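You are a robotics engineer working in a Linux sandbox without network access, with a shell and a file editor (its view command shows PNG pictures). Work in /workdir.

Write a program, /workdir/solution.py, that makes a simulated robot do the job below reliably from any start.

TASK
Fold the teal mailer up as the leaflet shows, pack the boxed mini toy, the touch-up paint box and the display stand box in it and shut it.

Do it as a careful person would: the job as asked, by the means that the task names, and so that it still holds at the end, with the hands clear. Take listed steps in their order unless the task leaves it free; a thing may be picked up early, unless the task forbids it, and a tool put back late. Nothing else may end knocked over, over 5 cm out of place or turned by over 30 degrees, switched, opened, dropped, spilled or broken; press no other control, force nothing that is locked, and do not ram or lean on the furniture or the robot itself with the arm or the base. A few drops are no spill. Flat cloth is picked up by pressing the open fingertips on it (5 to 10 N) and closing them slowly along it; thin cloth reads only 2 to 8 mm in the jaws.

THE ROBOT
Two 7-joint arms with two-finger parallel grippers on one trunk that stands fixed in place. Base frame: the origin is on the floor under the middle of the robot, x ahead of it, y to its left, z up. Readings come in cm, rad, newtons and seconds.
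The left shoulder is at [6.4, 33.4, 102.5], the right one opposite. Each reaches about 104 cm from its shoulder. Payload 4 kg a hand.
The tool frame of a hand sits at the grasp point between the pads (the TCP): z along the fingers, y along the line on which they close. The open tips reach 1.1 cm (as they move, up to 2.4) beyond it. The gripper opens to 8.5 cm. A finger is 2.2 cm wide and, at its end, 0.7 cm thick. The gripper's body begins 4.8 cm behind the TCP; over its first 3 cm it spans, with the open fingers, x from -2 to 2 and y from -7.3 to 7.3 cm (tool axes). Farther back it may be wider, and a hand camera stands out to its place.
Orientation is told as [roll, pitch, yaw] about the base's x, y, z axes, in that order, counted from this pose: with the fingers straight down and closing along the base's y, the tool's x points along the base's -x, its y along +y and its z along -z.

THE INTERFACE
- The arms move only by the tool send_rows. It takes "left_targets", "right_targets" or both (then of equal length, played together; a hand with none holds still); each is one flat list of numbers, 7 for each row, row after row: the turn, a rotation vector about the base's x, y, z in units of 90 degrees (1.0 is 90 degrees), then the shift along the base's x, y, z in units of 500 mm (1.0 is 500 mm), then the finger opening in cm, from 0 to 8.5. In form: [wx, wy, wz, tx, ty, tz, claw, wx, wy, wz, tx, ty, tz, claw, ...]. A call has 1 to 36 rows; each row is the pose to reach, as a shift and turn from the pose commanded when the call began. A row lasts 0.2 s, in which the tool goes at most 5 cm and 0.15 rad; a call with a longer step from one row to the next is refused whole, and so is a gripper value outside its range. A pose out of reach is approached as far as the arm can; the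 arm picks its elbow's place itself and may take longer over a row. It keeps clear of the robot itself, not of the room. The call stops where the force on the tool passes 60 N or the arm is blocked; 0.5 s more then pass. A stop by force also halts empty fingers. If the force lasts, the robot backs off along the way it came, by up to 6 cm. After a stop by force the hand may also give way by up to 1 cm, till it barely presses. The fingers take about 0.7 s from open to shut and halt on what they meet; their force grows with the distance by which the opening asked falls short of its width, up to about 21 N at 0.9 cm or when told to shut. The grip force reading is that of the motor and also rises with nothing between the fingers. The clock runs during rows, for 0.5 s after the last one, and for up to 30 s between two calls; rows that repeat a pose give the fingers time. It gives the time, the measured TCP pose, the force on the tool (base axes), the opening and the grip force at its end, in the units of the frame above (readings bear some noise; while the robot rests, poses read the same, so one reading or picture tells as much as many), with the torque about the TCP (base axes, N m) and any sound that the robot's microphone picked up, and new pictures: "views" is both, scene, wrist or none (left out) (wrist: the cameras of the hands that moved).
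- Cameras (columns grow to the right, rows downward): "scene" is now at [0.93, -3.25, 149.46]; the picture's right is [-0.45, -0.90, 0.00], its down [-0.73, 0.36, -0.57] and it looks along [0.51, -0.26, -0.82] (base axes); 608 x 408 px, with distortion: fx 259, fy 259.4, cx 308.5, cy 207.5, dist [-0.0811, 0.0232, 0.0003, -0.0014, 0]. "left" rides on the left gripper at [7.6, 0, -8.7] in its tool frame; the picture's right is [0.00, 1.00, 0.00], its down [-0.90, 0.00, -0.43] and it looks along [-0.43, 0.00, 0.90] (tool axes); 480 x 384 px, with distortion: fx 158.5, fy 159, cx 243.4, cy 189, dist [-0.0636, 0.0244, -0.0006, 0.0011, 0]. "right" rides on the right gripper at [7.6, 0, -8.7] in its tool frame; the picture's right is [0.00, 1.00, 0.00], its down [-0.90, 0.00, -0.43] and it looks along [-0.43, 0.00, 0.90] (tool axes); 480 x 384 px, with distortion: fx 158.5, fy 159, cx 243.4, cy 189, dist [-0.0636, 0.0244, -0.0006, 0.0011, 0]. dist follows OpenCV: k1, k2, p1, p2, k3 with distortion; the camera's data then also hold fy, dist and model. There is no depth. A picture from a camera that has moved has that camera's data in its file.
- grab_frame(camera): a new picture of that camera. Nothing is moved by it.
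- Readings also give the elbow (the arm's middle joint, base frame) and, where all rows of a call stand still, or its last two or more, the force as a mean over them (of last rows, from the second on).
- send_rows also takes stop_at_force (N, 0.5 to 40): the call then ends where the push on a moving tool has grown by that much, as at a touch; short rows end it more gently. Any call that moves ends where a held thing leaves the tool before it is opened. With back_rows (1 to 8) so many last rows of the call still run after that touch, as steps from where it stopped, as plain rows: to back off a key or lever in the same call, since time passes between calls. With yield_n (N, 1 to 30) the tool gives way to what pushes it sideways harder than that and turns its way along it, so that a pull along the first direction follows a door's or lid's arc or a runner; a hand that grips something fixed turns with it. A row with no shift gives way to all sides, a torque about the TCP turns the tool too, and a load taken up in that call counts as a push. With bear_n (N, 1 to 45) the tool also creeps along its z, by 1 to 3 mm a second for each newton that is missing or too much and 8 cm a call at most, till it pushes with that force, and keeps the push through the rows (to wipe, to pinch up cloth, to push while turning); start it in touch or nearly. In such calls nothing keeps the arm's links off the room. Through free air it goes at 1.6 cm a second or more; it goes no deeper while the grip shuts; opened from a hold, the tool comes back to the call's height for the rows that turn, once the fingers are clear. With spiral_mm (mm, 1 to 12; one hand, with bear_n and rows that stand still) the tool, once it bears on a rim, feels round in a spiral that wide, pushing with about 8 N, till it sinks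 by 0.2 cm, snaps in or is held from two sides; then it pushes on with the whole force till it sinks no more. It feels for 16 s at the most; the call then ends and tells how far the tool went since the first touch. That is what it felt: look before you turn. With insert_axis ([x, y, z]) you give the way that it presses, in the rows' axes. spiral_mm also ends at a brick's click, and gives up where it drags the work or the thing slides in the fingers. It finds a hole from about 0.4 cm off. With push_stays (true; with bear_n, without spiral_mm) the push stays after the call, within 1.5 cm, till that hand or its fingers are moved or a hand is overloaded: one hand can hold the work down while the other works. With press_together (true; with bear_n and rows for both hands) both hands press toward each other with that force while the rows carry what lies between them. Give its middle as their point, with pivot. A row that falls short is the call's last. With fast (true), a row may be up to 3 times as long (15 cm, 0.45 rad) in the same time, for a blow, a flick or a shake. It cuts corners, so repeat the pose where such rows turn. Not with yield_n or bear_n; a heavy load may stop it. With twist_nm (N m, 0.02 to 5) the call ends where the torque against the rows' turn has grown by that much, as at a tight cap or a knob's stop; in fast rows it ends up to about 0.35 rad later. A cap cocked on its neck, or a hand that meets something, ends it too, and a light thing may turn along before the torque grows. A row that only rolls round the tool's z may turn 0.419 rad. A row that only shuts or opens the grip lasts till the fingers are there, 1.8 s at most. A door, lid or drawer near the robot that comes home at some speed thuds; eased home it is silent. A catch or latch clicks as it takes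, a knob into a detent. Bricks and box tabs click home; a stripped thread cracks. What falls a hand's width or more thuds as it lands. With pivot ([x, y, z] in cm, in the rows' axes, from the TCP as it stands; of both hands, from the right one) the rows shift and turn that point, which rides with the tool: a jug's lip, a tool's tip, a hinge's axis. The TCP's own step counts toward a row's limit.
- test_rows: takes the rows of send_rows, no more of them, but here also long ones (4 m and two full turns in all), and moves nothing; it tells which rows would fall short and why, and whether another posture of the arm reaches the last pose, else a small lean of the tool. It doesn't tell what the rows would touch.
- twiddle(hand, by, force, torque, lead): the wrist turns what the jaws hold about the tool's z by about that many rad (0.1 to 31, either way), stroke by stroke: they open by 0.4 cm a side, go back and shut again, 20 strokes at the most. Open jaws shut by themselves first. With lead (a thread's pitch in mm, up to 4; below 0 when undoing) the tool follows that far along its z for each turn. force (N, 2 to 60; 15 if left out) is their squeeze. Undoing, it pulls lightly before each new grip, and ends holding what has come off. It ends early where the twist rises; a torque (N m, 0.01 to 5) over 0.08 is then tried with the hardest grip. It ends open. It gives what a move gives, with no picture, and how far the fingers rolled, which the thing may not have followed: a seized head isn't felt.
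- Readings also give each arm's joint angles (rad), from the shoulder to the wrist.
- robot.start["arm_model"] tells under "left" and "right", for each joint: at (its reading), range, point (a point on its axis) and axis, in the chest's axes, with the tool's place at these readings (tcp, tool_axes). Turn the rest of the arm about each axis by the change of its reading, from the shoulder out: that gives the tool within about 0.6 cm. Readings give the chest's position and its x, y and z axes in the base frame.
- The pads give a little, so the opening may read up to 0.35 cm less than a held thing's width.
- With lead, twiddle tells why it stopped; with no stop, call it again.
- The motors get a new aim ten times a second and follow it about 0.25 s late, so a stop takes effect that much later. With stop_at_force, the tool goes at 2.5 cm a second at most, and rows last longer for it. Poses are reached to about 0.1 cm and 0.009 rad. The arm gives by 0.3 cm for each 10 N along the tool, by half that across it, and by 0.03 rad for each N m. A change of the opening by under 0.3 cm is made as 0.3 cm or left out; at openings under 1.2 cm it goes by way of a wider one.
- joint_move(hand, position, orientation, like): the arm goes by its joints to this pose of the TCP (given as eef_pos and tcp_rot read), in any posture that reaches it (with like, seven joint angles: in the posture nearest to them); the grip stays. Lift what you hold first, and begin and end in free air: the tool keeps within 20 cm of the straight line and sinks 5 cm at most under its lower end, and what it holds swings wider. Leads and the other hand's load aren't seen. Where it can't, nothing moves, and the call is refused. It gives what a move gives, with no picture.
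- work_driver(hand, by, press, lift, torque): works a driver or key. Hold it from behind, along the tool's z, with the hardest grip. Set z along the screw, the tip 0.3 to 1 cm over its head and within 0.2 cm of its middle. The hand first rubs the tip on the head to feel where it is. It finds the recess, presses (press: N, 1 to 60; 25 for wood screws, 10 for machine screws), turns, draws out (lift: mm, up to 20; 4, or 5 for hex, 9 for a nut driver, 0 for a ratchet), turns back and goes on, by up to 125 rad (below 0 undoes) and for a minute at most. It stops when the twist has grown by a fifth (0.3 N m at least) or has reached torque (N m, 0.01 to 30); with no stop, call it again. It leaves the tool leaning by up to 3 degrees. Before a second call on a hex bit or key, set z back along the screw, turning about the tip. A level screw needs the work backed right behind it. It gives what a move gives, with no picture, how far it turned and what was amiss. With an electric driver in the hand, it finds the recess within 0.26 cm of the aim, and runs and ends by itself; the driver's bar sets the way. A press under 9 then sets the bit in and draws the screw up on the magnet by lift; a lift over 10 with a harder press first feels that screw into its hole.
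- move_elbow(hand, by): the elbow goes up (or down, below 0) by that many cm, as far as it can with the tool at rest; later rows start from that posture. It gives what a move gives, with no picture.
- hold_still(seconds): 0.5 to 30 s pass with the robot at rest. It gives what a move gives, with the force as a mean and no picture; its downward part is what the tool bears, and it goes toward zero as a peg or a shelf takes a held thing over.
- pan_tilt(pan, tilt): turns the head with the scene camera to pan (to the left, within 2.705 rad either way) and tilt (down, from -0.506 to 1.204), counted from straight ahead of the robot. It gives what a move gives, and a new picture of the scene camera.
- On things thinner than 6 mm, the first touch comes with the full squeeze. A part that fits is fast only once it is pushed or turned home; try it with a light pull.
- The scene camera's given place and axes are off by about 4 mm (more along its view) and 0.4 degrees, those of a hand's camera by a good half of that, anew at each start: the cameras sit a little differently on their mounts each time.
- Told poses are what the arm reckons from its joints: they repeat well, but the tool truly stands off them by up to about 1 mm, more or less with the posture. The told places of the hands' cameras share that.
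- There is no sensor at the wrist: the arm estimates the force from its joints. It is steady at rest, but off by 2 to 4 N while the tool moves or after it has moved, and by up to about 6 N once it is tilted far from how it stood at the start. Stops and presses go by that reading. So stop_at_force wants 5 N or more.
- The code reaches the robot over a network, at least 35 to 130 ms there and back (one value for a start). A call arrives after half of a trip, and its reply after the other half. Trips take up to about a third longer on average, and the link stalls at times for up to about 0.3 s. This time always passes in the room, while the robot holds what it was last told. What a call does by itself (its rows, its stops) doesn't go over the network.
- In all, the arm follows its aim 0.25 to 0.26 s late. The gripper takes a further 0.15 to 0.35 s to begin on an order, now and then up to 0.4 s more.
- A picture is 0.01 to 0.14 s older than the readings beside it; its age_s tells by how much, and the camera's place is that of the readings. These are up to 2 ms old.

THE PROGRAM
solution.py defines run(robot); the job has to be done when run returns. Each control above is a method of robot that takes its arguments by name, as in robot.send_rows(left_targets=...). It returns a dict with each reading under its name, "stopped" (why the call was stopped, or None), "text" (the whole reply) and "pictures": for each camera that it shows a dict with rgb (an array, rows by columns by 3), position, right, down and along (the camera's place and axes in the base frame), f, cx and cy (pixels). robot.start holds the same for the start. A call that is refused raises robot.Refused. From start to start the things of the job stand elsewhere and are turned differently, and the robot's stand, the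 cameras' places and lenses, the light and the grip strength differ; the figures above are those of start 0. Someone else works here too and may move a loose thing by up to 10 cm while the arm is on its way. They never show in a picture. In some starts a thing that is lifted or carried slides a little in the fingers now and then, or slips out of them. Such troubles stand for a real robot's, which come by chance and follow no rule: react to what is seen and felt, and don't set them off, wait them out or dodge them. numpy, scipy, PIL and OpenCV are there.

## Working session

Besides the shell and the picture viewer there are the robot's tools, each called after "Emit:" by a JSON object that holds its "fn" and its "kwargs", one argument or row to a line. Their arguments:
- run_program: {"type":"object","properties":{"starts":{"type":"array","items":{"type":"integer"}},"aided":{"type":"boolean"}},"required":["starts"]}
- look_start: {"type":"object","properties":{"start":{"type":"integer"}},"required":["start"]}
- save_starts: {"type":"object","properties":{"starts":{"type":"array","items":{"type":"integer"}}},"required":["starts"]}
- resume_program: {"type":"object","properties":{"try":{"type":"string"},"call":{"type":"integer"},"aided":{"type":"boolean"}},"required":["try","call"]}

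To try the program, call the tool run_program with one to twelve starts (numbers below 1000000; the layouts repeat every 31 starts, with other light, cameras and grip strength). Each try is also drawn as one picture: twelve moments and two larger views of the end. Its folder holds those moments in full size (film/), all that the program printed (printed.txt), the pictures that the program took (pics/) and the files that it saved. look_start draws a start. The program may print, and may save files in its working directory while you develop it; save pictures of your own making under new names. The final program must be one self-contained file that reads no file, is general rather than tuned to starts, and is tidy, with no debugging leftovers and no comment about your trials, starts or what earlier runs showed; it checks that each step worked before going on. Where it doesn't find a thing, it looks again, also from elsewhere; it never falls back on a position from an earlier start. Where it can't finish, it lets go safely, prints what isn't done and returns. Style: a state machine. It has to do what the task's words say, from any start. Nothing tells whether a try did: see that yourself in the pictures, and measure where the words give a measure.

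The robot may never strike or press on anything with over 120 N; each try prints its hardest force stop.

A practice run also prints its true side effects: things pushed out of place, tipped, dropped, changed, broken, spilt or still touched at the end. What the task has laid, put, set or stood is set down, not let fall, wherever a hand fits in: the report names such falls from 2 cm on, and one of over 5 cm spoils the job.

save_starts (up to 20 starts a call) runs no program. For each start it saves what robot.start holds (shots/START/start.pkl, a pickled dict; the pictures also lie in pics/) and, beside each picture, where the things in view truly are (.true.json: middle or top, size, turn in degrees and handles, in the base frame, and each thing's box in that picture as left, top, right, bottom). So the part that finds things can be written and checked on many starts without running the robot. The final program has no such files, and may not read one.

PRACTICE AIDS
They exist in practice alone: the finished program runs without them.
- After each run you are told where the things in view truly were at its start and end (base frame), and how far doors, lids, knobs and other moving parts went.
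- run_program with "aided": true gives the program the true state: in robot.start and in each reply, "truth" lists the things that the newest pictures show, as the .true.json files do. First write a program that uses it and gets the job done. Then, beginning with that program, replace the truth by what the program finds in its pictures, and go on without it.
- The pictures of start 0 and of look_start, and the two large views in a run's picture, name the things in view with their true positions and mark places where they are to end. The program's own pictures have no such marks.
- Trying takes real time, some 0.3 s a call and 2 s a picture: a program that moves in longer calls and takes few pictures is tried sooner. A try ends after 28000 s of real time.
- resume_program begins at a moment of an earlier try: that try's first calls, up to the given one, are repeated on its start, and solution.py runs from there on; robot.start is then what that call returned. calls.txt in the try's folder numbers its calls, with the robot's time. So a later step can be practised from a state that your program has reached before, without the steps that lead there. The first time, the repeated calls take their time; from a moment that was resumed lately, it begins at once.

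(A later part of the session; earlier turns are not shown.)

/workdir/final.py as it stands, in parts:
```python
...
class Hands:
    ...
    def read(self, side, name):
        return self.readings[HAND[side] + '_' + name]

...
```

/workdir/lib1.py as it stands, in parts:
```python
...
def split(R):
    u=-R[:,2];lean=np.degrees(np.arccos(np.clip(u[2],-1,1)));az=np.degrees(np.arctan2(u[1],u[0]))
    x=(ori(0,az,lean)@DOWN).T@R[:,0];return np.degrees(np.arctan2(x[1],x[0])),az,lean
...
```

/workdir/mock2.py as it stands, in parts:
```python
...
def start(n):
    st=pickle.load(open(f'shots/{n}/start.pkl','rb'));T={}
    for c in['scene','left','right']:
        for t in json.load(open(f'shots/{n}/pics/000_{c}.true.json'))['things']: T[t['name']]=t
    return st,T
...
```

```bash
cd /workdir; grep -n -i -E "trial|debug|start [0-9]|earlier|run [0-9]|open\(|todo|truth|pickle" final.py; grep -n '#' final.py; python3 - <<'EOF'
import re
s=open('/workdir/final.py').read()
print([m.start() for m in re.finditer(r'\n{4,}',s)], [l for l in s.split('\n') if l!=l.rstrip()])
EOF
ls runs | tail -5; ls runs/$(ls runs | tail -1)
```

```text
31:# ---------------------------------------------------------------- geometry
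90:# A hand's pose: the point between its fingertips, its axes and its opening.
126:# ---------------------------------------------------------------- the mailer
194:# ---------------------------------------------------------------- the robot's body
352:# ---------------------------------------------------------------- seeing
757:# ---------------------------------------------------------------- the moves, in the mailer's frame
758:# Folded card springs back by over a third, so each crease is bent well past square and held there.
760:# A finger's way round a crease, the seconds that it stays, and its way back.
762:# Fingertips that pin the card to the table, and how far they are sent into it.
1040:# A work, the sides that it may be done from, and how far out the other side has to lie on the table for it.
1054:# ---------------------------------------------------------------- planning
1056:# Boxes around the blank, (half width, least y, greatest y), and around it and the fingers that fold it.
1286:# ---------------------------------------------------------------- driving the arms
1495:# ---------------------------------------------------------------- the job
1550:    # ---- looking
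1676:    # ---- moving, in the mailer's frame
1800:    # ---- handling the items
1889:    # ---- the states
[] []
072_start148
072_start149
072_start150
072_start151
072_start152
calls.txt
ckpt.pkl
film
film.png
joints.pkl
log.txt
pics
printed.txt
solution.py
```

```bash
cd /workdir; cp final.py solution.py; cp -r src tmp/src_073
tail -5 solution.py
```

```text
        self.angles.update({'lid': 90, 'flap': 90, ('wing', 1): 89, ('wing', -1): 89})


def run(robot):
    Job(robot).run()
```

Emit:
{"fn": "run_program", "kwargs": {
  "starts": [153,154,158,159,161,162,164,165,169,170,171,172]
}}

```text
start 153: the program ran to its end; ended at 377 s after 235 calls; force stops 0; side effects: mailer on the floor; picture: runs/073_start153/film.png
truly, at the start (base frame, cm): teal mailer middle [52.0, -2.3, 74.1], turned -49.0 degrees; boxed mini toy middle [54.9, 26.4, 75.3], turned -94.0 degrees; teal mailer inside top [52.3, -2.1, 74.3], turned -49.0 degrees; touch-up paint box middle [82.7, -4.3, 74.9], turned 77.0 degrees; display stand box middle [78.0, -16.8, 74.8], turned 107.0 degrees; teal mailer left back ear middle [51.1, 12.5, 74.1], turned to 0.0 degrees (shut 90.0, open 0.0); teal mailer left lid wing middle [59.0, 17.8, 74.1], turned to 0.0 degrees (shut 90.0, open 0.0); teal mailer left wall top middle [41.5, 9.7, 74.1], turned to 0.0 degrees (shut 90.0, open 0.0); teal mailer left inner wall middle [39.2, 12.2, 74.1], turned to 0.0 degrees (shut 90.0, open 0.0); teal mailer left outer wall middle [43.8, 7.0, 74.1], turned to 0.0 degrees (shut 90.0, open 0.0); teal mailer back wall middle [59.0, 3.8, 74.1], turned to -0.0 degrees (shut 90.0, open 0.0); teal mailer lid middle [65.9, 9.9, 74.1], turned to -0.0 degrees (shut 90.0, open 0.0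); teal mailer right front ear middle [52.9, -17.2, 74.1], turned to -0.0 degrees (shut 90.0, open 0.0); teal mailer tuck flap middle [72.4, 15.7, 74.1], turned to -0.0 degrees (shut 90.0, open 0.0); teal mailer left front ear middle [37.4, 0.4, 74.1], turned to -0.0 degrees (shut 90.0, open 0.0); teal mailer front wall middle [45.1, -8.5, 74.1], turned to 0.0 degrees (shut 90.0, open 0.0)
truly, at the end (base frame, cm): teal mailer middle [28.7, -18.9, 3.1], turned -67.0 degrees; boxed mini toy middle [54.9, 26.4, 75.3], turned -94.0 degrees; teal mailer inside top [28.3, -19.1, 3.0], turned -67.0 degrees; touch-up paint box middle [82.7, -4.3, 74.9], turned 77.0 degrees; display stand box middle [78.0, -16.8, 74.8], turned 107.0 degrees; mailer leaflet middle [85.8, 22.4, 88.2], turned -45.0 degrees
truly, parts that move: teal mailer left back ear turns from 90 (shut) to 0 (open) degrees: 0 at the start, 0 to 0.6 on the way, 0.6 at the end; teal mailer left lid wing turns from 90 (shut) to 0 (open) degrees: 0 at the start, 0 to 0.3 on the way, 0.3 at the end; teal mailer left wall top turns from 90 (shut) to 0 (open) degrees: 0 at the start, 0 to 0 on the way, -0 at the end; teal mailer left inner wall turns from 90 (shut) to 0 (open) degrees: 0 at the start, 0 to 0 on the way, 0 at the end; teal mailer left outer wall turns from 90 (shut) to 0 (open) degrees: 0 at the start, -0.1 to 0 on the way, -0.1 at the end; teal mailer back wall turns from 90 (shut) to 0 (open) degrees: -0 at the start, -2.1 to -0 on the way, -1.3 at the end; teal mailer lid turns from 90 (shut) to 0 (open) degrees: -0 at the start, -0.8 to -0 on the way, -0.6 at the end; teal mailer right front ear turns from 90 (shut) to 0 (open) degrees: -0 at the start, -0 to -0 on the way, 0 at the end
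overhang: the mailer does not look as it should
recovering: the mailer does not look as it should
back crease: the mailer has moved
recovering: the mailer does not look as it should
back crease: the mailer does not look as it should
recovering: the mailer does not look as it should
front wall: the finger bears on nothing
recovering: the mailer does not look as it should
front wall: the finger bears on nothing
recovering: the mailer does not look as it should
front wall: the finger bears on nothing
recovering: the mailer does not look as it should
front wall: the finger bears on nothing
recovering: the mailer does not look as it should
front wall: the finger bears on nothing
recovering: the mailer does not look as it should
Not done: front wall, work place, back wall, ears, side walls, pack, lid place, wings, flap, shut, press home

start 154: the program ran to its end; ended at 900 s after 421 calls; force stops 0; side effects: none; picture: runs/073_start154/film.png
truly, at the start (base frame, cm): teal mailer middle [54.6, -2.5, 74.1], turned -35.0 degrees; boxed mini toy middle [56.1, 30.0, 75.3], turned -165.0 degrees; teal mailer inside top [54.8, -2.2, 74.3], turned -35.0 degrees; touch-up paint box middle [76.7, -24.7, 74.9], turned -116.0 degrees; display stand box middle [80.5, -6.8, 74.8], turned -128.0 degrees; teal mailer left back ear middle [50.3, 11.8, 74.1], turned to 0.0 degrees (shut 90.0, open 0.0); teal mailer left inner wall middle [38.8, 8.7, 74.1], turned to 0.0 degrees (shut 90.0, open 0.0); teal mailer left wall top middle [41.6, 6.8, 74.1], turned to 0.0 degrees (shut 90.0, open 0.0); teal mailer left outer wall middle [44.4, 4.7, 74.1], turned to 0.0 degrees (shut 90.0, open 0.0); teal mailer right front ear middle [58.9, -16.8, 74.1],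 turned to -0.0 degrees (shut 90.0, open 0.0); teal mailer front wall middle [49.2, -10.1, 74.1], turned to 0.0 degrees (shut 90.0, open 0.0); teal mailer left lid wing middle [56.8, 18.7, 74.1], turned to 0.0 degrees (shut 90.0, open 0.0); teal mailer left front ear middle [39.7, -3.2, 74.1], turned to -0.0 degrees (shut 90.0, open 0.0); teal mailer back wall middle [60.0, 5.1, 74.1], turned to -0.0 degrees (shut 90.0, open 0.0); teal mailer right outer wall middle [64.8, -9.8, 74.1], turned to 0.0 degrees (shut 90.0, open 0.0); teal mailer right wall top middle [67.6, -11.8, 74.1], turned to 0.0 degrees (shut 90.0, open 0.0)
truly, at the end (base frame, cm): teal mailer middle [53.0, -4.0, 74.1], turned -65.0 degrees; boxed mini toy middle [56.1, 30.0, 75.3], turned -165.0 degrees; teal mailer inside top [53.3, -3.9, 74.3], turned -65.0 degrees; touch-up paint box middle [76.7, -24.7, 74.9], turned -116.0 degrees; display stand box middle [77.2, -4.5, 74.8], turned -123.0 degrees; teal mailer left lid wing middle [54.3, 8.2, 86.5], turned to 7.9 degrees (shut 90.0, open 0.0); teal mailer left inner wall middle [48.3, 5.7, 81.5], turned to 71.2 degrees (shut 90.0, open 0.0); teal mailer left wall top middle [47.3, 8.0, 79.4], turned to 23.8 degrees (shut 90.0, open 0.0); teal mailer left back ear middle [52.2, 5.8, 77.3], turned to 84.8 degrees (shut 90.0, open 0.0); teal mailer right front ear middle [53.6, -13.7, 77.4], turned to 89.5 degrees (shut 90.0, open 0.0); teal mailer left outer wall middle [48.1, 6.2, 76.6], turned to 51.7 degrees (shut 90.0, open 0.0); teal mailer tuck flap middle [59.5, -0.9, 95.2], turned to -0.0 degrees (shut 90.0, open 0.0); teal mailer lid middle [59.1, -1.1, 86.4], turned to -0.1 degrees (shut 90.0, open 0.0); teal mailer left front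 ear middle [45.8, 2.7, 77.4], turned to 86.8 degrees (shut 90.0, open 0.0); teal mailer right lid wing middle [63.6, -10.7, 86.5], turned to 0.0 degrees (shut 90.0, open 0.0); teal mailer right inner wall middle [61.3, -21.6, 74.3], turned to 0.8 degrees (shut 90.0, open 0.0)
truly, parts that move: teal mailer left back ear turns from 90 (shut) to 0 (open) degrees: 0 at the start, -67.9 to 144.1 on the way, 84.8 at the end; teal mailer left inner wall turns from 90 (shut) to 0 (open) degrees: 0 at the start, 0 to 120.9 on the way, 71.2 at the end; teal mailer left wall top turns from 90 (shut) to 0 (open) degrees: 0 at the start, -0.6 to 66.8 on the way, 23.8 at the end; teal mailer left outer wall turns from 90 (shut) to 0 (open) degrees: 0 at the start, 0 to 90.4 on the way, 51.7 at the end; teal mailer right front ear turns from 90 (shut) to 0 (open) degrees: -0 at the start, -25.5 to 154.9 on the way, 89.5 at the end; teal mailer front wall turns from 90 (shut) to 0 (open) degrees: 0 at the start, 0 to 145.6 on the way, 86 at the end; teal mailer left lid wing turns from 90 (shut) to 0 (open) degrees: 0 at the start, 0 to 10.6 on the way, 7.9 at the end; teal mailer left front ear turns from 90 (shut) to 0 (open) degrees: -0 at the start, -25.5 to 150.2 on the way, 86.8 at the end
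side walls: the side wall is not in the fingers
side walls: the side wall is not in the fingers
side walls: a hand fell short of its goal
recovering: a hand fell short of its goal
side walls: a hand fell short of its goal
recovering: a hand fell short of its goal
side walls: the side wall is not in the fingers
Not done: side walls, pack, lid place, wings, flap, shut, press home

start 158: the program ran to its end; ended at 1042 s after 482 calls; force stops 0; side effects: none; picture: runs/073_start158/film.png
truly, at the start (base frame, cm): teal mailer middle [55.7, -9.2, 74.1], turned -52.0 degrees; boxed mini toy middle [49.4, 18.5, 75.3], turned 152.0 degrees; teal mailer inside top [56.0, -9.0, 74.3], turned -52.0 degrees; touch-up paint box middle [89.2, -6.7, 74.9], turned -165.0 degrees; display stand box middle [80.3, -19.5, 74.8], turned 36.0 degrees; teal mailer right front ear middle [55.5, -24.1, 74.1], turned to -0.0 degrees (shut 90.0, open 0.0); teal mailer front wall middle [48.3, -14.8, 74.1], turned to 0.0 degrees (shut 90.0, open 0.0); teal mailer right outer wall middle [63.3, -19.1, 74.1], turned to 0.0 degrees (shut 90.0, open 0.0); teal mailer right wall top middle [65.4, -21.9, 74.1], turned to 0.0 degrees (shut 90.0, open 0.0); teal mailer right inner wall middle [67.5, -24.6, 74.1], turned to 0.0 degrees (shut 90.0, open 0.0); teal mailer left front ear middle [41.2, -5.5, 74.1], turned to -0.0 degrees (shut 90.0, open 0.0); teal mailer left inner wall middle [43.8, 6.2, 74.1], turned to 0.0 degrees (shut 90.0, open 0.0); teal mailer left back ear middle [55.8, 5.7, 74.1], turned to 0.0 degrees (shut 90.0, open 0.0); teal mailer left lid wing middle [64.0, 10.5, 74.1], turned to 0.0 degrees (shut 90.0, open 0.0); teal mailer left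 wall top middle [45.9, 3.5, 74.1], turned to 0.0 degrees (shut 90.0, open 0.0); teal mailer right back ear middle [70.1, -12.9, 74.1], turned to 0.0 degrees (shut 90.0, open 0.0)
truly, at the end (base frame, cm): teal mailer left wall top middle [49.9, 3.5, 80.4], turned to 93.3 degrees (shut 90.0, open 0.0); teal mailer right wall top middle [55.1, -13.8, 80.4], turned to 93.6 degrees (shut 90.0, open 0.0); teal mailer left outer wall middle [49.8, 3.8, 77.3], turned to 89.6 degrees (shut 90.0, open 0.0); teal mailer left lid wing middle [50.1, 2.7, 77.9], turned to 89.4 degrees (shut 90.0, open 0.0); teal mailer left inner wall middle [50.0, 3.1, 77.3], turned to 86.0 degrees (shut 90.0, open 0.0); teal mailer right outer wall middle [55.2, -14.1, 77.3], turned to 89.6 degrees (shut 90.0, open 0.0); teal mailer right lid wing middle [54.9, -13.1, 77.9], turned to 89.0 degrees (shut 90.0, open 0.0); teal mailer right inner wall middle [55.0, -13.5, 77.3], turned to 85.8 degrees (shut 90.0, open 0.0); teal mailer front wall middle [46.6, -7.0, 77.3], turned to 89.2 degrees (shut 90.0, open 0.0); teal mailer lid middle [52.5, -5.2, 80.2], turned to 90.9 degrees (shut 90.0, open 0.0); teal mailer back wall middle [58.3, -3.4, 77.3], turned to 91.2 degrees (shut 90.0, open 0.0); mailer leaflet middle [86.0, 21.5, 88.2], turned -45.0 degrees
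truly, parts that move: teal mailer right front ear turns from 90 (shut) to 0 (open) degrees: -0 at the start, -18.7 to 152.2 on the way, 89.5 at the end; teal mailer front wall turns from 90 (shut) to 0 (open) degrees: 0 at the start, 0 to 143.1 on the way, 89.2 at the end; teal mailer right outer wall turns from 90 (shut) to 0 (open) degrees: 0 at the start, -0.8 to 90.3 on the way, 89.6 at the end; teal mailer right wall top turns from 90 (shut) to 0 (open) degrees: 0 at the start, -0.5 to 94.9 on the way, 93.6 at the end; teal mailer right inner wall turns from 90 (shut) to 0 (open) degrees: 0 at the start, 0 to 107.7 on the way, 85.8 at the end; teal mailer left front ear turns from 90 (shut) to 0 (open) degrees: -0 at the start, -18.7 to 149.5 on the way, 89.5 at the end; teal mailer left inner wall turns from 90 (shut) to 0 (open) degrees: 0 at the start, 0 to 109.7 on the way, 86 at the end; teal mailer left back ear turns from 90 (shut) to 0 (open) degrees: 0 at the start, -58.1 to 142.5 on the way, 89.5 at the end
front wall: a hand fell short of its goal
The mailer is folded, packed and shut.

start 159: the program ran to its end; ended at 980 s after 482 calls; force stops 0; side effects: none; picture: runs/073_start159/film.png
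truly, at the start (base frame, cm): teal mailer middle [53.2, -8.2, 74.1], turned -42.0 degrees; boxed mini toy middle [55.3, 23.3, 75.3], turned 146.0 degrees; teal mailer inside top [53.5, -7.9, 74.3], turned -42.0 degrees; touch-up paint box middle [88.6, -17.1, 74.9], turned -111.0 degrees; display stand box middle [72.8, -29.2, 74.8], turned 90.0 degrees; teal mailer left lid wing middle [57.6, 12.6, 74.1], turned to 0.0 degrees (shut 90.0, open 0.0); teal mailer left back ear middle [50.5, 6.4, 74.1], turned to 0.0 degrees (shut 90.0, open 0.0); teal mailer left inner wall middle [38.7, 4.7, 74.1], turned to 0.0 degrees (shut 90.0, open 0.0); teal mailer left wall top middle [41.2, 2.4, 74.1], turned to 0.0 degrees (shut 90.0, open 0.0); teal mailer lid middle [65.4, 5.6, 74.1], turned to -0.0 degrees (shut 90.0, open 0.0); teal mailer left outer wall middle [43.8, 0.1, 74.1], turned to 0.0 degrees (shut 90.0, open 0.0); teal mailer tuck flap middle [71.2, 12.1, 74.1], turned to -0.0 degrees (shut 90.0, open 0.0); teal mailer back wall middle [59.4, -1.3, 74.1], turned to -0.0 degrees (shut 90.0, open 0.0); teal mailer right front ear middle [55.9, -22.9, 74.1], turned to -0.0 degrees (shut 90.0, open 0.0); teal mailer front wall middle [47.0, -15.2, 74.1], turned to 0.0 degrees (shut 90.0, open 0.0); teal mailer right outer wall middle [62.5, -16.5, 74.1], turned to 0.0 degrees (shut 90.0, open 0.0)
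truly, at the end (base frame, cm): teal mailer left wall top middle [48.0, 0.7, 80.4], turned to 93.0 degrees (shut 90.0, open 0.0); teal mailer right wall top middle [52.7, -16.7, 80.4], turned to 93.0 degrees (shut 90.0, open 0.0); teal mailer left outer wall middle [48.0, 1.0, 77.3], turned to 89.6 degrees (shut 90.0, open 0.0); teal mailer left lid wing middle [48.3, -0.1, 77.9], turned to 89.6 degrees (shut 90.0, open 0.0); teal mailer left inner wall middle [48.1, 0.3, 77.3], turned to 86.3 degrees (shut 90.0, open 0.0); teal mailer right outer wall middle [52.8, -17.0, 77.3], turned to 89.6 degrees (shut 90.0, open 0.0); teal mailer right lid wing middle [52.5, -15.9, 77.9], turned to 89.0 degrees (shut 90.0, open 0.0); teal mailer right inner wall middle [52.6, -16.3, 77.3], turned to 86.4 degrees (shut 90.0, open 0.0); teal mailer front wall middle [44.4, -9.6, 77.3], turned to 89.2 degrees (shut 90.0, open 0.0); teal mailer lid middle [50.4, -8.0, 80.2], turned to 91.1 degrees (shut 90.0, open 0.0); teal mailer back wall middle [56.3, -6.4, 77.3], turned to 91.1 degrees (shut 90.0, open 0.0); mailer leaflet middle [86.0, 14.5, 88.2], turned -45.0 degrees; door lever middle [57.3, 58.9, 102.1], turned to -0.0 degrees (shut 0.0, open 40.0)
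truly, parts that move: teal mailer left lid wing turns from 90 (shut) to 0 (open) degrees: 0 at the start, 0 to 152.6 on the way, 89.6 at the end; teal mailer left back ear turns from 90 (shut) to 0 (open) degrees: 0 at the start, -60.4 to 142.2 on the way, 89.5 at the end; teal mailer left inner wall turns from 90 (shut) to 0 (open) degrees: 0 at the start, 0 to 102 on the way, 86.3 at the end; teal mailer left wall top turns from 90 (shut) to 0 (open) degrees: 0 at the start, -0.5 to 97.4 on the way, 93 at the end; teal mailer lid turns from 90 (shut) to 0 (open) degrees: -0 at the start, -4.8 to 91.1 on the way, 91.1 at the end; teal mailer left outer wall turns from 90 (shut) to 0 (open) degrees: 0 at the start, 0 to 90.4 on the way, 89.6 at the end; teal mailer tuck flap turns from 90 (shut) to 0 (open) degrees: -0 at the start, -0 to 113.3 on the way, 88.9 at the end; teal mailer back wall turns from 90 (shut) to 0 (open) degrees: -0 at the start, -0 to 156.9 on the way, 91.1 at the end
The mailer is folded, packed and shut.

start 161: the program ran to its end; ended at 1175 s after 550 calls; force stops 0; side effects: none; picture: runs/073_start161/film.png
truly, at the start (base frame, cm): teal mailer middle [60.9, -17.1, 74.1], turned -38.0 degrees; boxed mini toy middle [54.0, 12.5, 75.3], turned -81.0 degrees; teal mailer inside top [61.2, -16.7, 74.3], turned -38.0 degrees; touch-up paint box middle [96.1, -20.8, 74.9], turned -56.0 degrees; display stand box middle [92.9, -13.5, 74.8], turned 95.0 degrees; teal mailer front wall middle [55.2, -24.4, 74.1], turned to 0.0 degrees (shut 90.0, open 0.0); teal mailer right front ear middle [64.5, -31.5, 74.1], turned to -0.0 degrees (shut 90.0, open 0.0); teal mailer left front ear middle [46.0, -17.1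, 74.1], turned to -0.0 degrees (shut 90.0, open 0.0); teal mailer left lid wing middle [64.1, 4.0, 74.1], turned to 0.0 degrees (shut 90.0, open 0.0); teal mailer left back ear middle [57.3, -2.6, 74.1], turned to 0.0 degrees (shut 90.0, open 0.0); teal mailer right outer wall middle [70.8, -24.8, 74.1], turned to 0.0 degrees (shut 90.0, open 0.0); teal mailer left inner wall middle [45.6, -5.1, 74.1], turned to 0.0 degrees (shut 90.0, open 0.0); teal mailer left wall top middle [48.3, -7.2, 74.1], turned to 0.0 degrees (shut 90.0, open 0.0); teal mailer right wall top middle [73.5, -26.9, 74.1], turned to 0.0 degrees (shut 90.0, open 0.0); teal mailer left outer wall middle [51.1, -9.4, 74.1], turned to 0.0 degrees (shut 90.0, open 0.0); teal mailer right inner wall middle [76.2, -29.0, 74.1], turned to 0.0 degrees (shut 90.0, open 0.0)
truly, at the end (base frame, cm): teal mailer left wall top middle [52.1, -3.2, 80.4], turned to 93.5 degrees (shut 90.0, open 0.0); teal mailer right wall top middle [56.6, -20.6, 80.4], turned to 93.4 degrees (shut 90.0, open 0.0); teal mailer left outer wall middle [52.0, -2.9, 77.3], turned to 89.6 degrees (shut 90.0, open 0.0); teal mailer left lid wing middle [52.3, -4.0, 77.9], turned to 90.9 degrees (shut 90.0, open 0.0); teal mailer left inner wall middle [52.2, -3.6, 77.3], turned to 85.8 degrees (shut 90.0, open 0.0); teal mailer right outer wall middle [56.7, -21.0, 77.3], turned to 89.6 degrees (shut 90.0, open 0.0); teal mailer right lid wing middle [56.4, -19.9, 77.9], turned to 89.0 degrees (shut 90.0, open 0.0); teal mailer right inner wall middle [56.5, -20.3, 77.3], turned to 85.9 degrees (shut 90.0, open 0.0); teal mailer front wall middle [48.3, -13.5, 77.3], turned to 89.2 degrees (shut 90.0, open 0.0); teal mailer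 lid middle [54.4, -11.9, 80.2], turned to 90.7 degrees (shut 90.0, open 0.0); teal mailer back wall middle [60.2, -10.4, 77.3], turned to 91.2 degrees (shut 90.0, open 0.0); mailer leaflet middle [96.8, 4.4, 88.2], turned -46.0 degrees; light switch rocker middle [90.8, 20.0, 119.3], turned to 7.0 degrees (shut -7.0, open 7.0)
truly, parts that move: teal mailer front wall turns from 90 (shut) to 0 (open) degrees: 0 at the start, 0 to 143.8 on the way, 89.2 at the end; teal mailer right front ear turns from 90 (shut) to 0 (open) degrees: -0 at the start, -20.5 to 148.9 on the way, 89.5 at the end; teal mailer left front ear turns from 90 (shut) to 0 (open) degrees: -0 at the start, -20.5 to 148.1 on the way, 89.5 at the end; teal mailer left lid wing turns from 90 (shut) to 0 (open) degrees: 0 at the start, 0 to 154.6 on the way, 90.9 at the end; teal mailer left back ear turns from 90 (shut) to 0 (open) degrees: 0 at the start, -65 to 144.2 on the way, 89.5 at the end; teal mailer right outer wall turns from 90 (shut) to 0 (open) degrees: 0 at the start, 0 to 90 on the way, 89.6 at the end; teal mailer left inner wall turns from 90 (shut) to 0 (open) degrees: 0 at the start, 0 to 102.3 on the way, 85.8 at the end; teal mailer left wall top turns from 90 (shut) to 0 (open) degrees: 0 at the start, -0.4 to 97.5 on the way, 93.5 at the end
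The mailer is folded, packed and shut.

start 162: the program ran to its end; ended at 898 s after 428 calls; force stops 0; side effects: none; picture: runs/073_start162/film.png
truly, at the start (base frame, cm): teal mailer middle [59.1, -10.2, 74.1], turned -62.0 degrees; boxed mini toy middle [60.8, 14.9, 75.3], turned 159.0 degrees; teal mailer inside top [59.4, -10.0, 74.3], turned -62.0 degrees; touch-up paint box middle [80.3, -30.1, 74.9], turned -22.0 degrees; display stand box middle [97.4, -11.8, 74.8], turned 93.0 degrees; teal mailer right front ear middle [56.5, -24.9, 74.1], turned to -0.0 degrees (shut 90.0, open 0.0); teal mailer left inner wall middle [49.9, 6.9, 74.1], turned to 0.0 degrees (shut 90.0, open 0.0); teal mailer front wall middle [50.9, -14.6, 74.1], turned to 0.0 degrees (shut 90.0, open 0.0); teal mailer left wall top middle [51.5, 3.9, 74.1], turned to 0.0 degrees (shut 90.0, open 0.0); teal mailer left outer wall middle [53.2, 0.8, 74.1], turned to 0.0 degrees (shut 90.0, open 0.0); teal mailer right outer wall middle [65.0, -21.2, 74.1], turned to 0.0 degrees (shut 90.0, open 0.0); teal mailer left front ear middle [45.4, -4.2, 74.1], turned to -0.0 degrees (shut 90.0, open 0.0); teal mailer right wall top middle [66.6, -24.3, 74.1], turned to 0.0 degrees (shut 90.0, open 0.0); teal mailer right inner wall middle [68.2, -27.3, 74.1], turned to 0.0 degrees (shut 90.0, open 0.0); teal mailer left back ear middle [61.6, 4.5, 74.1], turned to 0.0 degrees (shut 90.0, open 0.0); teal mailer right back ear middle [72.7, -16.2, 74.1], turned to 0.0 degrees (shut 90.0, open 0.0)
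truly, at the end (base frame, cm): teal mailer left wall top middle [53.5, 2.9, 80.4], turned to 93.5 degrees (shut 90.0, open 0.0); teal mailer right wall top middle [58.0, -14.6, 80.4], turned to 93.6 degrees (shut 90.0, open 0.0); teal mailer left outer wall middle [53.4, 3.2, 77.3], turned to 89.6 degrees (shut 90.0, open 0.0); teal mailer left lid wing middle [53.7, 2.1, 77.9], turned to 89.0 degrees (shut 90.0, open 0.0); teal mailer left inner wall middle [53.6, 2.5, 77.3], turned to 85.9 degrees (shut 90.0, open 0.0); teal mailer right outer wall middle [58.1, -14.9, 77.3], turned to 89.6 degrees (shut 90.0, open 0.0); teal mailer right lid wing middle [57.8, -13.8, 77.9], turned to 89.0 degrees (shut 90.0, open 0.0); teal mailer right inner wall middle [57.9, -14.2, 77.3], turned to 85.7 degrees (shut 90.0, open 0.0); teal mailer front wall middle [49.7, -7.4, 77.3], turned to 89.2 degrees (shut 90.0, open 0.0); teal mailer tuck flap middle [50.0, -7.3, 77.3], turned to 89.2 degrees (shut 90.0, open 0.0); teal mailer lid middle [55.8, -5.9, 80.3], turned to 90.5 degrees (shut 90.0, open 0.0); teal mailer back wall middle [61.6, -4.3, 77.3], turned to 91.2 degrees (shut 90.0, open 0.0); mailer leaflet middle [89.6, 18.0, 88.2], turned -45.0 degrees
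truly, parts that move: teal mailer right front ear turns from 90 (shut) to 0 (open) degrees: -0 at the start, -19.8 to 148.2 on the way, 89.5 at the end; teal mailer left inner wall turns from 90 (shut) to 0 (open) degrees: 0 at the start, 0 to 105.4 on the way, 85.9 at the end; teal mailer front wall turns from 90 (shut) to 0 (open) degrees: 0 at the start, 0 to 143.5 on the way, 89.2 at the end; teal mailer left wall top turns from 90 (shut) to 0 (open) degrees: 0 at the start, -0.5 to 97.6 on the way, 93.5 at the end; teal mailer left outer wall turns from 90 (shut) to 0 (open) degrees: 0 at the start, 0 to 90.4 on the way, 89.6 at the end; teal mailer right outer wall turns from 90 (shut) to 0 (open) degrees: 0 at the start, -0.3 to 90.4 on the way, 89.6 at the end; teal mailer left front ear turns from 90 (shut) to 0 (open) degrees: -0 at the start, -19.8 to 149.4 on the way, 89.5 at the end; teal mailer right wall top turns from 90 (shut) to 0 (open) degrees: 0 at the start, -0.4 to 97.8 on the way, 93.6 at the end
The mailer is folded, packed and shut.

start 164: the program ran to its end; ended at 900 s after 429 calls; force stops 0; side effects: none; picture: runs/073_start164/film.png
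truly, at the start (base frame, cm): teal mailer middle [51.8, -0.6, 74.1], turned -40.0 degrees; boxed mini toy middle [47.3, 25.4, 75.3], turned 137.0 degrees; teal mailer inside top [52.0, -0.3, 74.3], turned -40.0 degrees; touch-up paint box middle [75.6, -5.6, 74.9], turned -156.0 degrees; display stand box middle [78.2, -15.9, 74.8], turned -1.0 degrees; teal mailer left lid wing middle [55.6, 20.4, 74.1], turned to 0.0 degrees (shut 90.0, open 0.0); teal mailer left back ear middle [48.6, 14.0, 74.1], turned to 0.0 degrees (shut 90.0, open 0.0); teal mailer lid middle [63.6, 13.6, 74.1], turned to -0.0 degrees (shut 90.0, open 0.0); teal mailer left wall top middle [39.5, 9.7, 74.1], turned to 0.0 degrees (shut 90.0, open 0.0); teal mailer left outer wall middle [42.2, 7.4, 74.1], turned to 0.0 degrees (shut 90.0, open 0.0); teal mailer left inner wall middle [36.9, 11.9, 74.1], turned to 0.0 degrees (shut 90.0, open 0.0); teal mailer back wall middle [57.7, 6.6, 74.1], turned to -0.0 degrees (shut 90.0, open 0.0); teal mailer front wall middle [45.8, -7.7, 74.1], turned to 0.0 degrees (shut 90.0, open 0.0); teal mailer tuck flap middle [69.2, 20.3, 74.1], turned to -0.0 degrees (shut 90.0, open 0.0); teal mailer right front ear middle [54.9, -15.1, 74.1], turned to -0.0 degrees (shut 90.0, open 0.0); teal mailer left front ear middle [36.9, -0.1, 74.1], turned to -0.0 degrees (shut 90.0, open 0.0)
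truly, at the end (base frame, cm): teal mailer left wall top middle [52.0, 4.4, 80.4], turned to 93.1 degrees (shut 90.0, open 0.0); teal mailer right wall top middle [56.9, -13.0, 80.4], turned to 93.7 degrees (shut 90.0, open 0.0); teal mailer left outer wall middle [51.9, 4.7, 77.3], turned to 89.6 degrees (shut 90.0, open 0.0); teal mailer left lid wing middle [52.3, 3.6, 77.9], turned to 89.0 degrees (shut 90.0, open 0.0); teal mailer left inner wall middle [52.1, 4.0, 77.3], turned to 86.2 degrees (shut 90.0, open 0.0); teal mailer right outer wall middle [57.0, -13.3, 77.3], turned to 89.6 degrees (shut 90.0, open 0.0); teal mailer right lid wing middle [56.7, -12.2, 77.9], turned to 89.0 degrees (shut 90.0, open 0.0); teal mailer right inner wall middle [56.8, -12.6, 77.3], turned to 85.7 degrees (shut 90.0, open 0.0); teal mailer front wall middle [48.5, -6.0, 77.3], turned to 89.2 degrees (shut 90.0, open 0.0); teal mailer lid middle [54.5, -4.3, 80.2], turned to 91.0 degrees (shut 90.0, open 0.0); teal mailer back wall middle [60.3, -2.7, 77.3], turned to 91.2 degrees (shut 90.0, open 0.0); mailer leaflet middle [82.5, 25.1, 88.2], turned -45.0 degrees; light switch rocker middle [83.7, 34.2, 119.3], turned to 7.0 degrees (shut -7.0, open 7.0)
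truly, parts that move: teal mailer left lid wing turns from 90 (shut) to 0 (open) degrees: 0 at the start, 0 to 151 on the way, 89 at the end; teal mailer left back ear turns from 90 (shut) to 0 (open) degrees: 0 at the start, -55 to 142.4 on the way, 89.5 at the end; teal mailer lid turns from 90 (shut) to 0 (open) degrees: -0 at the start, -4.4 to 91 on the way, 91 at the end; teal mailer left wall top turns from 90 (shut) to 0 (open) degrees: 0 at the start, -0.5 to 97.4 on the way, 93.1 at the end; teal mailer left outer wall turns from 90 (shut) to 0 (open) degrees: 0 at the start, 0 to 90.4 on the way, 89.6 at the end; teal mailer left inner wall turns from 90 (shut) to 0 (open) degrees: 0 at the start, 0 to 110 on the way, 86.2 at the end; teal mailer back wall turns from 90 (shut) to 0 (open) degrees: -0 at the start, -0 to 155.3 on the way, 91.2 at the end; teal mailer front wall turns from 90 (shut) to 0 (open) degrees: 0 at the start, 0 to 145.3 on the way, 89.2 at the end
The mailer is folded, packed and shut.

start 165: the program ran to its end; ended at 894 s after 399 calls; force stops 0; side effects: none; picture: runs/073_start165/film.png
truly, at the start (base frame, cm): teal mailer middle [54.9, 7.8, 74.1], turned -102.0 degrees; boxed mini toy middle [79.4, 29.3, 75.3], turned 50.0 degrees; teal mailer inside top [55.3, 7.7, 74.3], turned -102.0 degrees; touch-up paint box middle [67.3, -20.1, 74.9], turned -54.0 degrees; display stand box middle [77.9, -20.0, 74.8], turned 131.0 degrees; teal mailer left front ear middle [48.4, 21.2, 74.1], turned to -0.0 degrees (shut 90.0, open 0.0); teal mailer left wall top middle [58.3, 23.4, 74.1], turned to 0.0 degrees (shut 90.0, open 0.0); teal mailer left outer wall middle [57.5, 20.0, 74.1], turned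 to 0.0 degrees (shut 90.0, open 0.0); teal mailer left inner wall middle [59.0, 26.8, 74.1], turned to 0.0 degrees (shut 90.0, open 0.0); teal mailer front wall middle [45.8, 9.7, 74.1], turned to 0.0 degrees (shut 90.0, open 0.0); teal mailer left back ear middle [66.3, 17.3, 74.1], turned to 0.0 degrees (shut 90.0, open 0.0); teal mailer right inner wall middle [50.8, -11.2, 74.1], turned to 0.0 degrees (shut 90.0, open 0.0); teal mailer back wall middle [64.0, 5.8, 74.1], turned to -0.0 degrees (shut 90.0, open 0.0); teal mailer right wall top middle [51.5, -7.8, 74.1], turned to 0.0 degrees (shut 90.0, open 0.0); teal mailer right front ear middle [43.5, -1.8, 74.1], turned to -0.0 degrees (shut 90.0, open 0.0); teal mailer right outer wall middle [52.3, -4.4, 74.1], turned to 0.0 degrees (shut 90.0, open 0.0)
truly, at the end (base frame, cm): teal mailer right wall top middle [50.0, -1.4, 80.4], turned to 92.9 degrees (shut 90.0, open 0.0); teal mailer left wall top middle [54.9, 16.0, 80.4], turned to 94.0 degrees (shut 90.0, open 0.0); teal mailer right outer wall middle [49.9, -1.7, 77.3], turned to 89.6 degrees (shut 90.0, open 0.0); teal mailer right lid wing middle [50.3, -0.6, 77.9], turned to 89.5 degrees (shut 90.0, open 0.0); teal mailer right inner wall middle [50.1, -1.0, 77.3], turned to 86.4 degrees (shut 90.0, open 0.0); teal mailer left outer wall middle [55.0, 16.3, 77.3], turned to 89.6 degrees (shut 90.0, open 0.0); teal mailer left lid wing middle [54.7, 15.3, 77.9], turned to 89.0 degrees (shut 90.0, open 0.0); teal mailer left inner wall middle [54.8, 15.7, 77.3], turned to 85.4 degrees (shut 90.0, open 0.0); teal mailer front wall middle [46.5, 9.0, 77.3], turned to 89.2 degrees (shut 90.0, open 0.0); teal mailer tuck flap middle [46.8, 8.9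, 77.2], turned to 88.9 degrees (shut 90.0, open 0.0); teal mailer lid middle [52.5, 7.3, 80.3], turned to 90.7 degrees (shut 90.0, open 0.0); teal mailer back wall middle [58.3, 5.7, 77.3], turned to 91.2 degrees (shut 90.0, open 0.0)
truly, parts that move: teal mailer left front ear turns from 90 (shut) to 0 (open) degrees: -0 at the start, -20.6 to 147.9 on the way, 89.5 at the end; teal mailer left wall top turns from 90 (shut) to 0 (open) degrees: 0 at the start, -0.5 to 97.3 on the way, 94 at the end; teal mailer left outer wall turns from 90 (shut) to 0 (open) degrees: 0 at the start, 0 to 90 on the way, 89.6 at the end; teal mailer left inner wall turns from 90 (shut) to 0 (open) degrees: 0 at the start, 0 to 101.5 on the way, 85.4 at the end; teal mailer front wall turns from 90 (shut) to 0 (open) degrees: 0 at the start, 0 to 143.8 on the way, 89.2 at the end; teal mailer left back ear turns from 90 (shut) to 0 (open) degrees: 0 at the start, -57.8 to 143.3 on the way, 89.5 at the end; teal mailer right inner wall turns from 90 (shut) to 0 (open) degrees: 0 at the start, 0 to 109.6 on the way, 86.4 at the end; teal mailer back wall turns from 90 (shut) to 0 (open) degrees: -0 at the start, -0 to 156.2 on the way, 91.2 at the end
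The mailer is folded, packed and shut.

start 169: the program ran to its end; ended at 1055 s after 514 calls; force stops 0; side effects: none; picture: runs/073_start169/film.png
truly, at the start (base frame, cm): teal mailer middle [55.2, -14.5, 74.1], turned -49.0 degrees; boxed mini toy middle [59.2, 21.4, 75.3], turned 133.0 degrees; teal mailer inside top [55.5, -14.2, 74.3], turned -49.0 degrees; touch-up paint box middle [90.3, -13.1, 74.9], turned -77.0 degrees; display stand box middle [82.8, -24.9, 74.8], turned -141.0 degrees; teal mailer front wall middle [48.2, -20.6, 74.1], turned to 0.0 degrees (shut 90.0, open 0.0); teal mailer right front ear middle [56.0, -29.3, 74.1], turned to -0.0 degrees (shut 90.0, open 0.0); teal mailer left lid wing middle [62.2, 5.7, 74.1], turned to 0.0 degrees (shut 90.0, open 0.0); teal mailer left back ear middle [54.3, 0.4, 74.1], turned to 0.0 degrees (shut 90.0, open 0.0); teal mailer right outer wall middle [63.4, -23.9, 74.1], turned to 0.0 degrees (shut 90.0, open 0.0); teal mailer left front ear middle [40.5, -11.7, 74.1], turned to -0.0 degrees (shut 90.0, open 0.0); teal mailer right wall top middle [65.7, -26.5, 74.1], turned to 0.0 degrees (shut 90.0, open 0.0); teal mailer left inner wall middle [42.4, 0.1, 74.1], turned to 0.0 degrees (shut 90.0, open 0.0); teal mailer left wall top middle [44.6, -2.4, 74.1], turned to 0.0 degrees (shut 90.0, open 0.0); teal mailer right inner wall middle [67.9, -29.1, 74.1], turned to 0.0 degrees (shut 90.0, open 0.0); teal mailer left outer wall middle [46.9, -5.1, 74.1], turned to 0.0 degrees (shut 90.0, open 0.0)
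truly, at the end (base frame, cm): teal mailer left wall top middle [49.4, -3.9, 80.4], turned to 93.9 degrees (shut 90.0, open 0.0); teal mailer right wall top middle [54.6, -21.1, 80.4], turned to 93.7 degrees (shut 90.0, open 0.0); teal mailer left outer wall middle [49.3, -3.6, 77.3], turned to 89.6 degrees (shut 90.0, open 0.0); teal mailer left lid wing middle [49.6, -4.6, 77.9], turned to 89.0 degrees (shut 90.0, open 0.0); teal mailer left inner wall middle [49.5, -4.2, 77.3], turned to 85.5 degrees (shut 90.0, open 0.0); teal mailer right outer wall middle [54.7, -21.5, 77.3], turned to 89.6 degrees (shut 90.0, open 0.0); teal mailer right lid wing middle [54.4, -20.4, 77.9], turned to 89.0 degrees (shut 90.0, open 0.0); teal mailer right inner wall middle [54.5, -20.8, 77.3], turned to 85.7 degrees (shut 90.0, open 0.0); teal mailer front wall middle [46.1, -14.3, 77.3], turned to 89.2 degrees (shut 90.0, open 0.0); teal mailer lid middle [52.0, -12.5, 80.2], turned to 91.0 degrees (shut 90.0, open 0.0); teal mailer back wall middle [57.8, -10.8, 77.3], turned to 91.2 degrees (shut 90.0, open 0.0); mailer leaflet middle [86.0, 14.5, 88.2], turned -45.0 degrees; light switch rocker middle [87.2, 23.6, 119.3], turned to 7.0 degrees (shut -7.0, open 7.0)
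truly, parts that move: teal mailer front wall turns from 90 (shut) to 0 (open) degrees: 0 at the start, 0 to 144 on the way, 89.2 at the end; teal mailer right front ear turns from 90 (shut) to 0 (open) degrees: -0 at the start, -21.1 to 151.3 on the way, 89.5 at the end; teal mailer left lid wing turns from 90 (shut) to 0 (open) degrees: 0 at the start, 0 to 150 on the way, 89 at the end; teal mailer left back ear turns from 90 (shut) to 0 (open) degrees: 0 at the start, -61.7 to 143.6 on the way, 89.5 at the end; teal mailer right outer wall turns from 90 (shut) to 0 (open) degrees: 0 at the start, 0 to 90.3 on the way, 89.6 at the end; teal mailer left front ear turns from 90 (shut) to 0 (open) degrees: -0 at the start, -21.1 to 147.7 on the way, 89.5 at the end; teal mailer right wall top turns from 90 (shut) to 0 (open) degrees: 0 at the start, -0.5 to 97.8 on the way, 93.7 at the end; teal mailer left inner wall turns from 90 (shut) to 0 (open) degrees: 0 at the start, 0 to 109.1 on the way, 85.5 at the end
clear the way: the display stand box is not where it seemed to be
The mailer is folded, packed and shut.

start 170: the program ran to its end; ended at 1189 s after 564 calls; force stops 0; side effects: none; picture: runs/073_start170/film.png
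truly, at the start (base frame, cm): teal mailer middle [53.0, 2.7, 74.1], turned -53.0 degrees; boxed mini toy middle [57.9, 32.9, 75.3], turned -51.0 degrees; teal mailer inside top [53.3, 3.0, 74.3], turned -53.0 degrees; touch-up paint box middle [93.3, -11.2, 74.9], turned -63.0 degrees; display stand box middle [82.4, -12.4, 74.8], turned 28.0 degrees; teal mailer left back ear middle [53.2, 17.6, 74.1], turned to 0.0 degrees (shut 90.0, open 0.0); teal mailer left outer wall middle [45.4, 12.6, 74.1], turned to 0.0 degrees (shut 90.0, open 0.0); teal mailer left wall top middle [43.3, 15.4, 74.1], turned to 0.0 degrees (shut 90.0, open 0.0); teal mailer left inner wall middle [41.2, 18.1, 74.1], turned to 0.0 degrees (shut 90.0, open 0.0); teal mailer left lid wing middle [61.3, 22.3, 74.1], turned to 0.0 degrees (shut 90.0, open 0.0); teal mailer back wall middle [60.4, 8.4, 74.1], turned to -0.0 degrees (shut 90.0, open 0.0); teal mailer right front ear middle [52.8, -12.2, 74.1], turned to -0.0 degrees (shut 90.0, open 0.0); teal mailer lid middle [67.6, 13.9, 74.1], turned to -0.0 degrees (shut 90.0, open 0.0); teal mailer left front ear middle [38.6, 6.5, 74.1], turned to -0.0 degrees (shut 90.0, open 0.0); teal mailer right outer wall middle [60.6, -7.2, 74.1], turned to 0.0 degrees (shut 90.0, open 0.0); teal mailer right wall top middle [62.7, -10.0, 74.1], turned to 0.0 degrees (shut 90.0, open 0.0)
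truly, at the end (base frame, cm): teal mailer middle [56.5, 0.7, 74.1], turned -75.0 degrees; boxed mini toy middle [57.9, 32.9, 75.3], turned -51.0 degrees; teal mailer inside top [56.9, 0.8, 74.3], turned -75.0 degrees; touch-up paint box middle [75.8, -24.3, 74.9], turned -48.0 degrees; display stand box middle [80.0, -14.3, 74.8], turned -20.0 degrees; teal mailer left lid wing middle [59.4, 12.4, 86.5], turned to 10.0 degrees (shut 90.0, open 0.0); teal mailer right lid wing middle [65.2, -7.8, 86.5], turned to 0.0 degrees (shut 90.0, open 0.0); teal mailer right back ear middle [62.1, -7.1, 77.2], turned to 89.5 degrees (shut 90.0, open 0.0); teal mailer left wall top middle [54.1, 9.4, 80.4], turned to 93.7 degrees (shut 90.0, open 0.0); teal mailer left outer wall middle [54.0, 9.8, 77.3], turned to 89.6 degrees (shut 90.0, open 0.0); teal mailer right wall top middle [58.8, -8.0, 80.4], turned to 93.6 degrees (shut 90.0, open 0.0); teal mailer right inner wall middle [58.7, -7.6, 77.3], turned to 85.7 degrees (shut 90.0, open 0.0); teal mailer tuck flap middle [62.5, 2.3, 95.2], turned to -0.0 degrees (shut 90.0, open 0.0); teal mailer back wall middle [62.4, 2.3, 77.3], turned to 89.3 degrees (shut 90.0, open 0.0); teal mailer lid middle [62.5, 2.3, 86.4], turned to 0.7 degrees (shut 90.0, open 0.0); teal mailer front wall middle [50.5, -0.9, 77.3], turned to 89.9 degrees (shut 90.0, open 0.0)
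truly, parts that move: teal mailer left back ear turns from 90 (shut) to 0 (open) degrees: 0 at the start, -56.2 to 141 on the way, 89.5 at the end; teal mailer left outer wall turns from 90 (shut) to 0 (open) degrees: 0 at the start, 0 to 90.3 on the way, 89.6 at the end; teal mailer left wall top turns from 90 (shut) to 0 (open) degrees: 0 at the start, -0.5 to 95.1 on the way, 93.7 at the end; teal mailer left inner wall turns from 90 (shut) to 0 (open) degrees: 0 at the start, 0 to 102.5 on the way, 85.6 at the end; teal mailer left lid wing turns from 90 (shut) to 0 (open) degrees: 0 at the start, 0 to 10.5 on the way, 10 at the end; teal mailer back wall turns from 90 (shut) to 0 (open) degrees: -0 at the start, -0 to 156 on the way, 89.3 at the end; teal mailer right front ear turns from 90 (shut) to 0 (open) degrees: -0 at the start, -17.6 to 150.7 on the way, 89.5 at the end; teal mailer lid turns from 90 (shut) to 0 (open) degrees: -0 at the start, -2.9 to 1.6 on the way, 0.7 at the end
Not done: pack, lid place, wings, flap, shut, press home

start 171: the program ran to its end; ended at 1139 s after 564 calls; force stops 0; side effects: none; picture: runs/073_start171/film.png
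truly, at the start (base frame, cm): teal mailer middle [56.4, -2.1, 74.1], turned -21.0 degrees; boxed mini toy middle [63.1, 35.6, 75.3], turned -127.0 degrees; teal mailer inside top [56.5, -1.7, 74.3], turned -21.0 degrees; touch-up paint box middle [95.3, -14.6, 74.9], turned -1.0 degrees; display stand box middle [86.1, -12.2, 74.8], turned -34.0 degrees; teal mailer left lid wing middle [53.3, 19.0, 74.1], turned to 0.0 degrees (shut 90.0, open 0.0); teal mailer left back ear middle [48.8, 10.7, 74.1], turned to 0.0 degrees (shut 90.0, open 0.0); teal mailer lid middle [63.1, 15.1, 74.1], turned to -0.0 degrees (shut 90.0, open 0.0); teal mailer front wall middle [53.0, -10.8, 74.1], turned to 0.0 degrees (shut 90.0, open 0.0); teal mailer back wall middle [59.8, 6.6, 74.1], turned to -0.0 degrees (shut 90.0, open 0.0); teal mailer tuck flap middle [66.2, 23.2, 74.1], turned to -0.0 degrees (shut 90.0, open 0.0); teal mailer left outer wall middle [44.7, 2.4, 74.1], turned to 0.0 degrees (shut 90.0, open 0.0); teal mailer left wall top middle [41.5, 3.7, 74.1], turned to 0.0 degrees (shut 90.0, open 0.0); teal mailer right front ear middle [64.0, -14.9, 74.1], turned to -0.0 degrees (shut 90.0, open 0.0); teal mailer left inner wall middle [38.3, 4.9, 74.1], turned to 0.0 degrees (shut 90.0, open 0.0); teal mailer left front ear middle [42.1, -6.4, 74.1], turned to -0.0 degrees (shut 90.0, open 0.0)
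truly, at the end (base frame, cm): teal mailer left wall top middle [51.0, 10.1, 80.4], turned to 93.5 degrees (shut 90.0, open 0.0); teal mailer right wall top middle [55.1, -7.4, 80.4], turned to 93.7 degrees (shut 90.0, open 0.0); teal mailer left outer wall middle [50.9, 10.4, 77.3], turned to 89.6 degrees (shut 90.0, open 0.0); teal mailer left lid wing middle [51.2, 9.4, 77.9], turned to 89.0 degrees (shut 90.0, open 0.0); teal mailer left inner wall middle [51.0, 9.7, 77.3], turned to 85.8 degrees (shut 90.0, open 0.0); teal mailer right outer wall middle [55.2, -7.8, 77.3], turned to 89.6 degrees (shut 90.0, open 0.0); teal mailer right lid wing middle [54.9, -6.7, 77.9], turned to 89.6 degrees (shut 90.0, open 0.0); teal mailer right inner wall middle [55.0, -7.1, 77.3], turned to 85.7 degrees (shut 90.0, open 0.0); teal mailer lid middle [53.1, 1.3, 80.2], turned to 91.0 degrees (shut 90.0, open 0.0); teal mailer front wall middle [47.0, -0.1, 77.3], turned to 89.2 degrees (shut 90.0, open 0.0); teal mailer tuck flap middle [47.3, 0.0, 77.2], turned to 88.6 degrees (shut 90.0, open 0.0); teal mailer back wall middle [59.0, 2.7, 77.3], turned to 91.2 degrees (shut 90.0, open 0.0); mailer leaflet middle [91.7, 23.8, 88.2], turned -46.0 degrees
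truly, parts that move: teal mailer left lid wing turns from 90 (shut) to 0 (open) degrees: 0 at the start, 0 to 147.8 on the way, 89 at the end; teal mailer left back ear turns from 90 (shut) to 0 (open) degrees: 0 at the start, -64 to 142.7 on the way, 89.5 at the end; teal mailer lid turns from 90 (shut) to 0 (open) degrees: -0 at the start, -4.9 to 91 on the way, 91 at the end; teal mailer front wall turns from 90 (shut) to 0 (open) degrees: 0 at the start, 0 to 145.1 on the way, 89.2 at the end; teal mailer back wall turns from 90 (shut) to 0 (open) degrees: -0 at the start, -0 to 158 on the way, 91.2 at the end; teal mailer tuck flap turns from 90 (shut) to 0 (open) degrees: -0 at the start, -0 to 112.1 on the way, 88.6 at the end; teal mailer left outer wall turns from 90 (shut) to 0 (open) degrees: 0 at the start, 0 to 90.4 on the way, 89.6 at the end; teal mailer left wall top turns from 90 (shut) to 0 (open) degrees: 0 at the start, -0.6 to 96.5 on the way, 93.5 at the end
clear the way: the display stand box is not in the fingers
clear the way: the display stand box is not where it seemed to be
side walls: the side wall is not in the fingers
The mailer is folded, packed and shut.

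start 172: the program ran to its end; ended at 936 s after 457 calls; force stops 0; side effects: none; picture: runs/073_start172/film.png
truly, at the start (base frame, cm): teal mailer middle [53.4, -2.9, 74.1], turned -40.0 degrees; boxed mini toy middle [51.8, 32.5, 75.3], turned 116.0 degrees; teal mailer inside top [53.7, -2.6, 74.3], turned -40.0 degrees; touch-up paint box middle [85.9, 3.9, 74.9], turned -82.0 degrees; display stand box middle [89.1, -3.7, 74.8], turned 151.0 degrees; teal mailer left lid wing middle [57.2, 18.0, 74.1], turned to 0.0 degrees (shut 90.0, open 0.0); teal mailer front wall middle [47.5, -10.1, 74.1], turned to -0.0 degrees (shut 90.0, open 0.0); teal mailer left back ear middle [50.3, 11.6, 74.1], turned to 0.0 degrees (shut 90.0, open 0.0); teal mailer right front ear middle [56.6, -17.5, 74.1], turned to 0.0 degrees (shut 90.0, open 0.0); teal mailer left front ear middle [38.5, -2.5, 74.1], turned to 0.0 degrees (shut 90.0, open 0.0); teal mailer tuck flap middle [70.8, 18.0, 74.1], turned to -0.0 degrees (shut 90.0, open 0.0); teal mailer lid middle [65.2, 11.2, 74.1], turned to 0.0 degrees (shut 90.0, open 0.0); teal mailer left inner wall middle [38.5, 9.5, 74.1], turned to 0.0 degrees (shut 90.0, open 0.0); teal mailer left wall top middle [41.1, 7.3, 74.1], turned to 0.0 degrees (shut 90.0, open 0.0); teal mailer right outer wall middle [63.0, -10.9, 74.1], turned to 0.0 degrees (shut 90.0, open 0.0); teal mailer left outer wall middle [43.8, 5.1, 74.1], turned to 0.0 degrees (shut 90.0, open 0.0)
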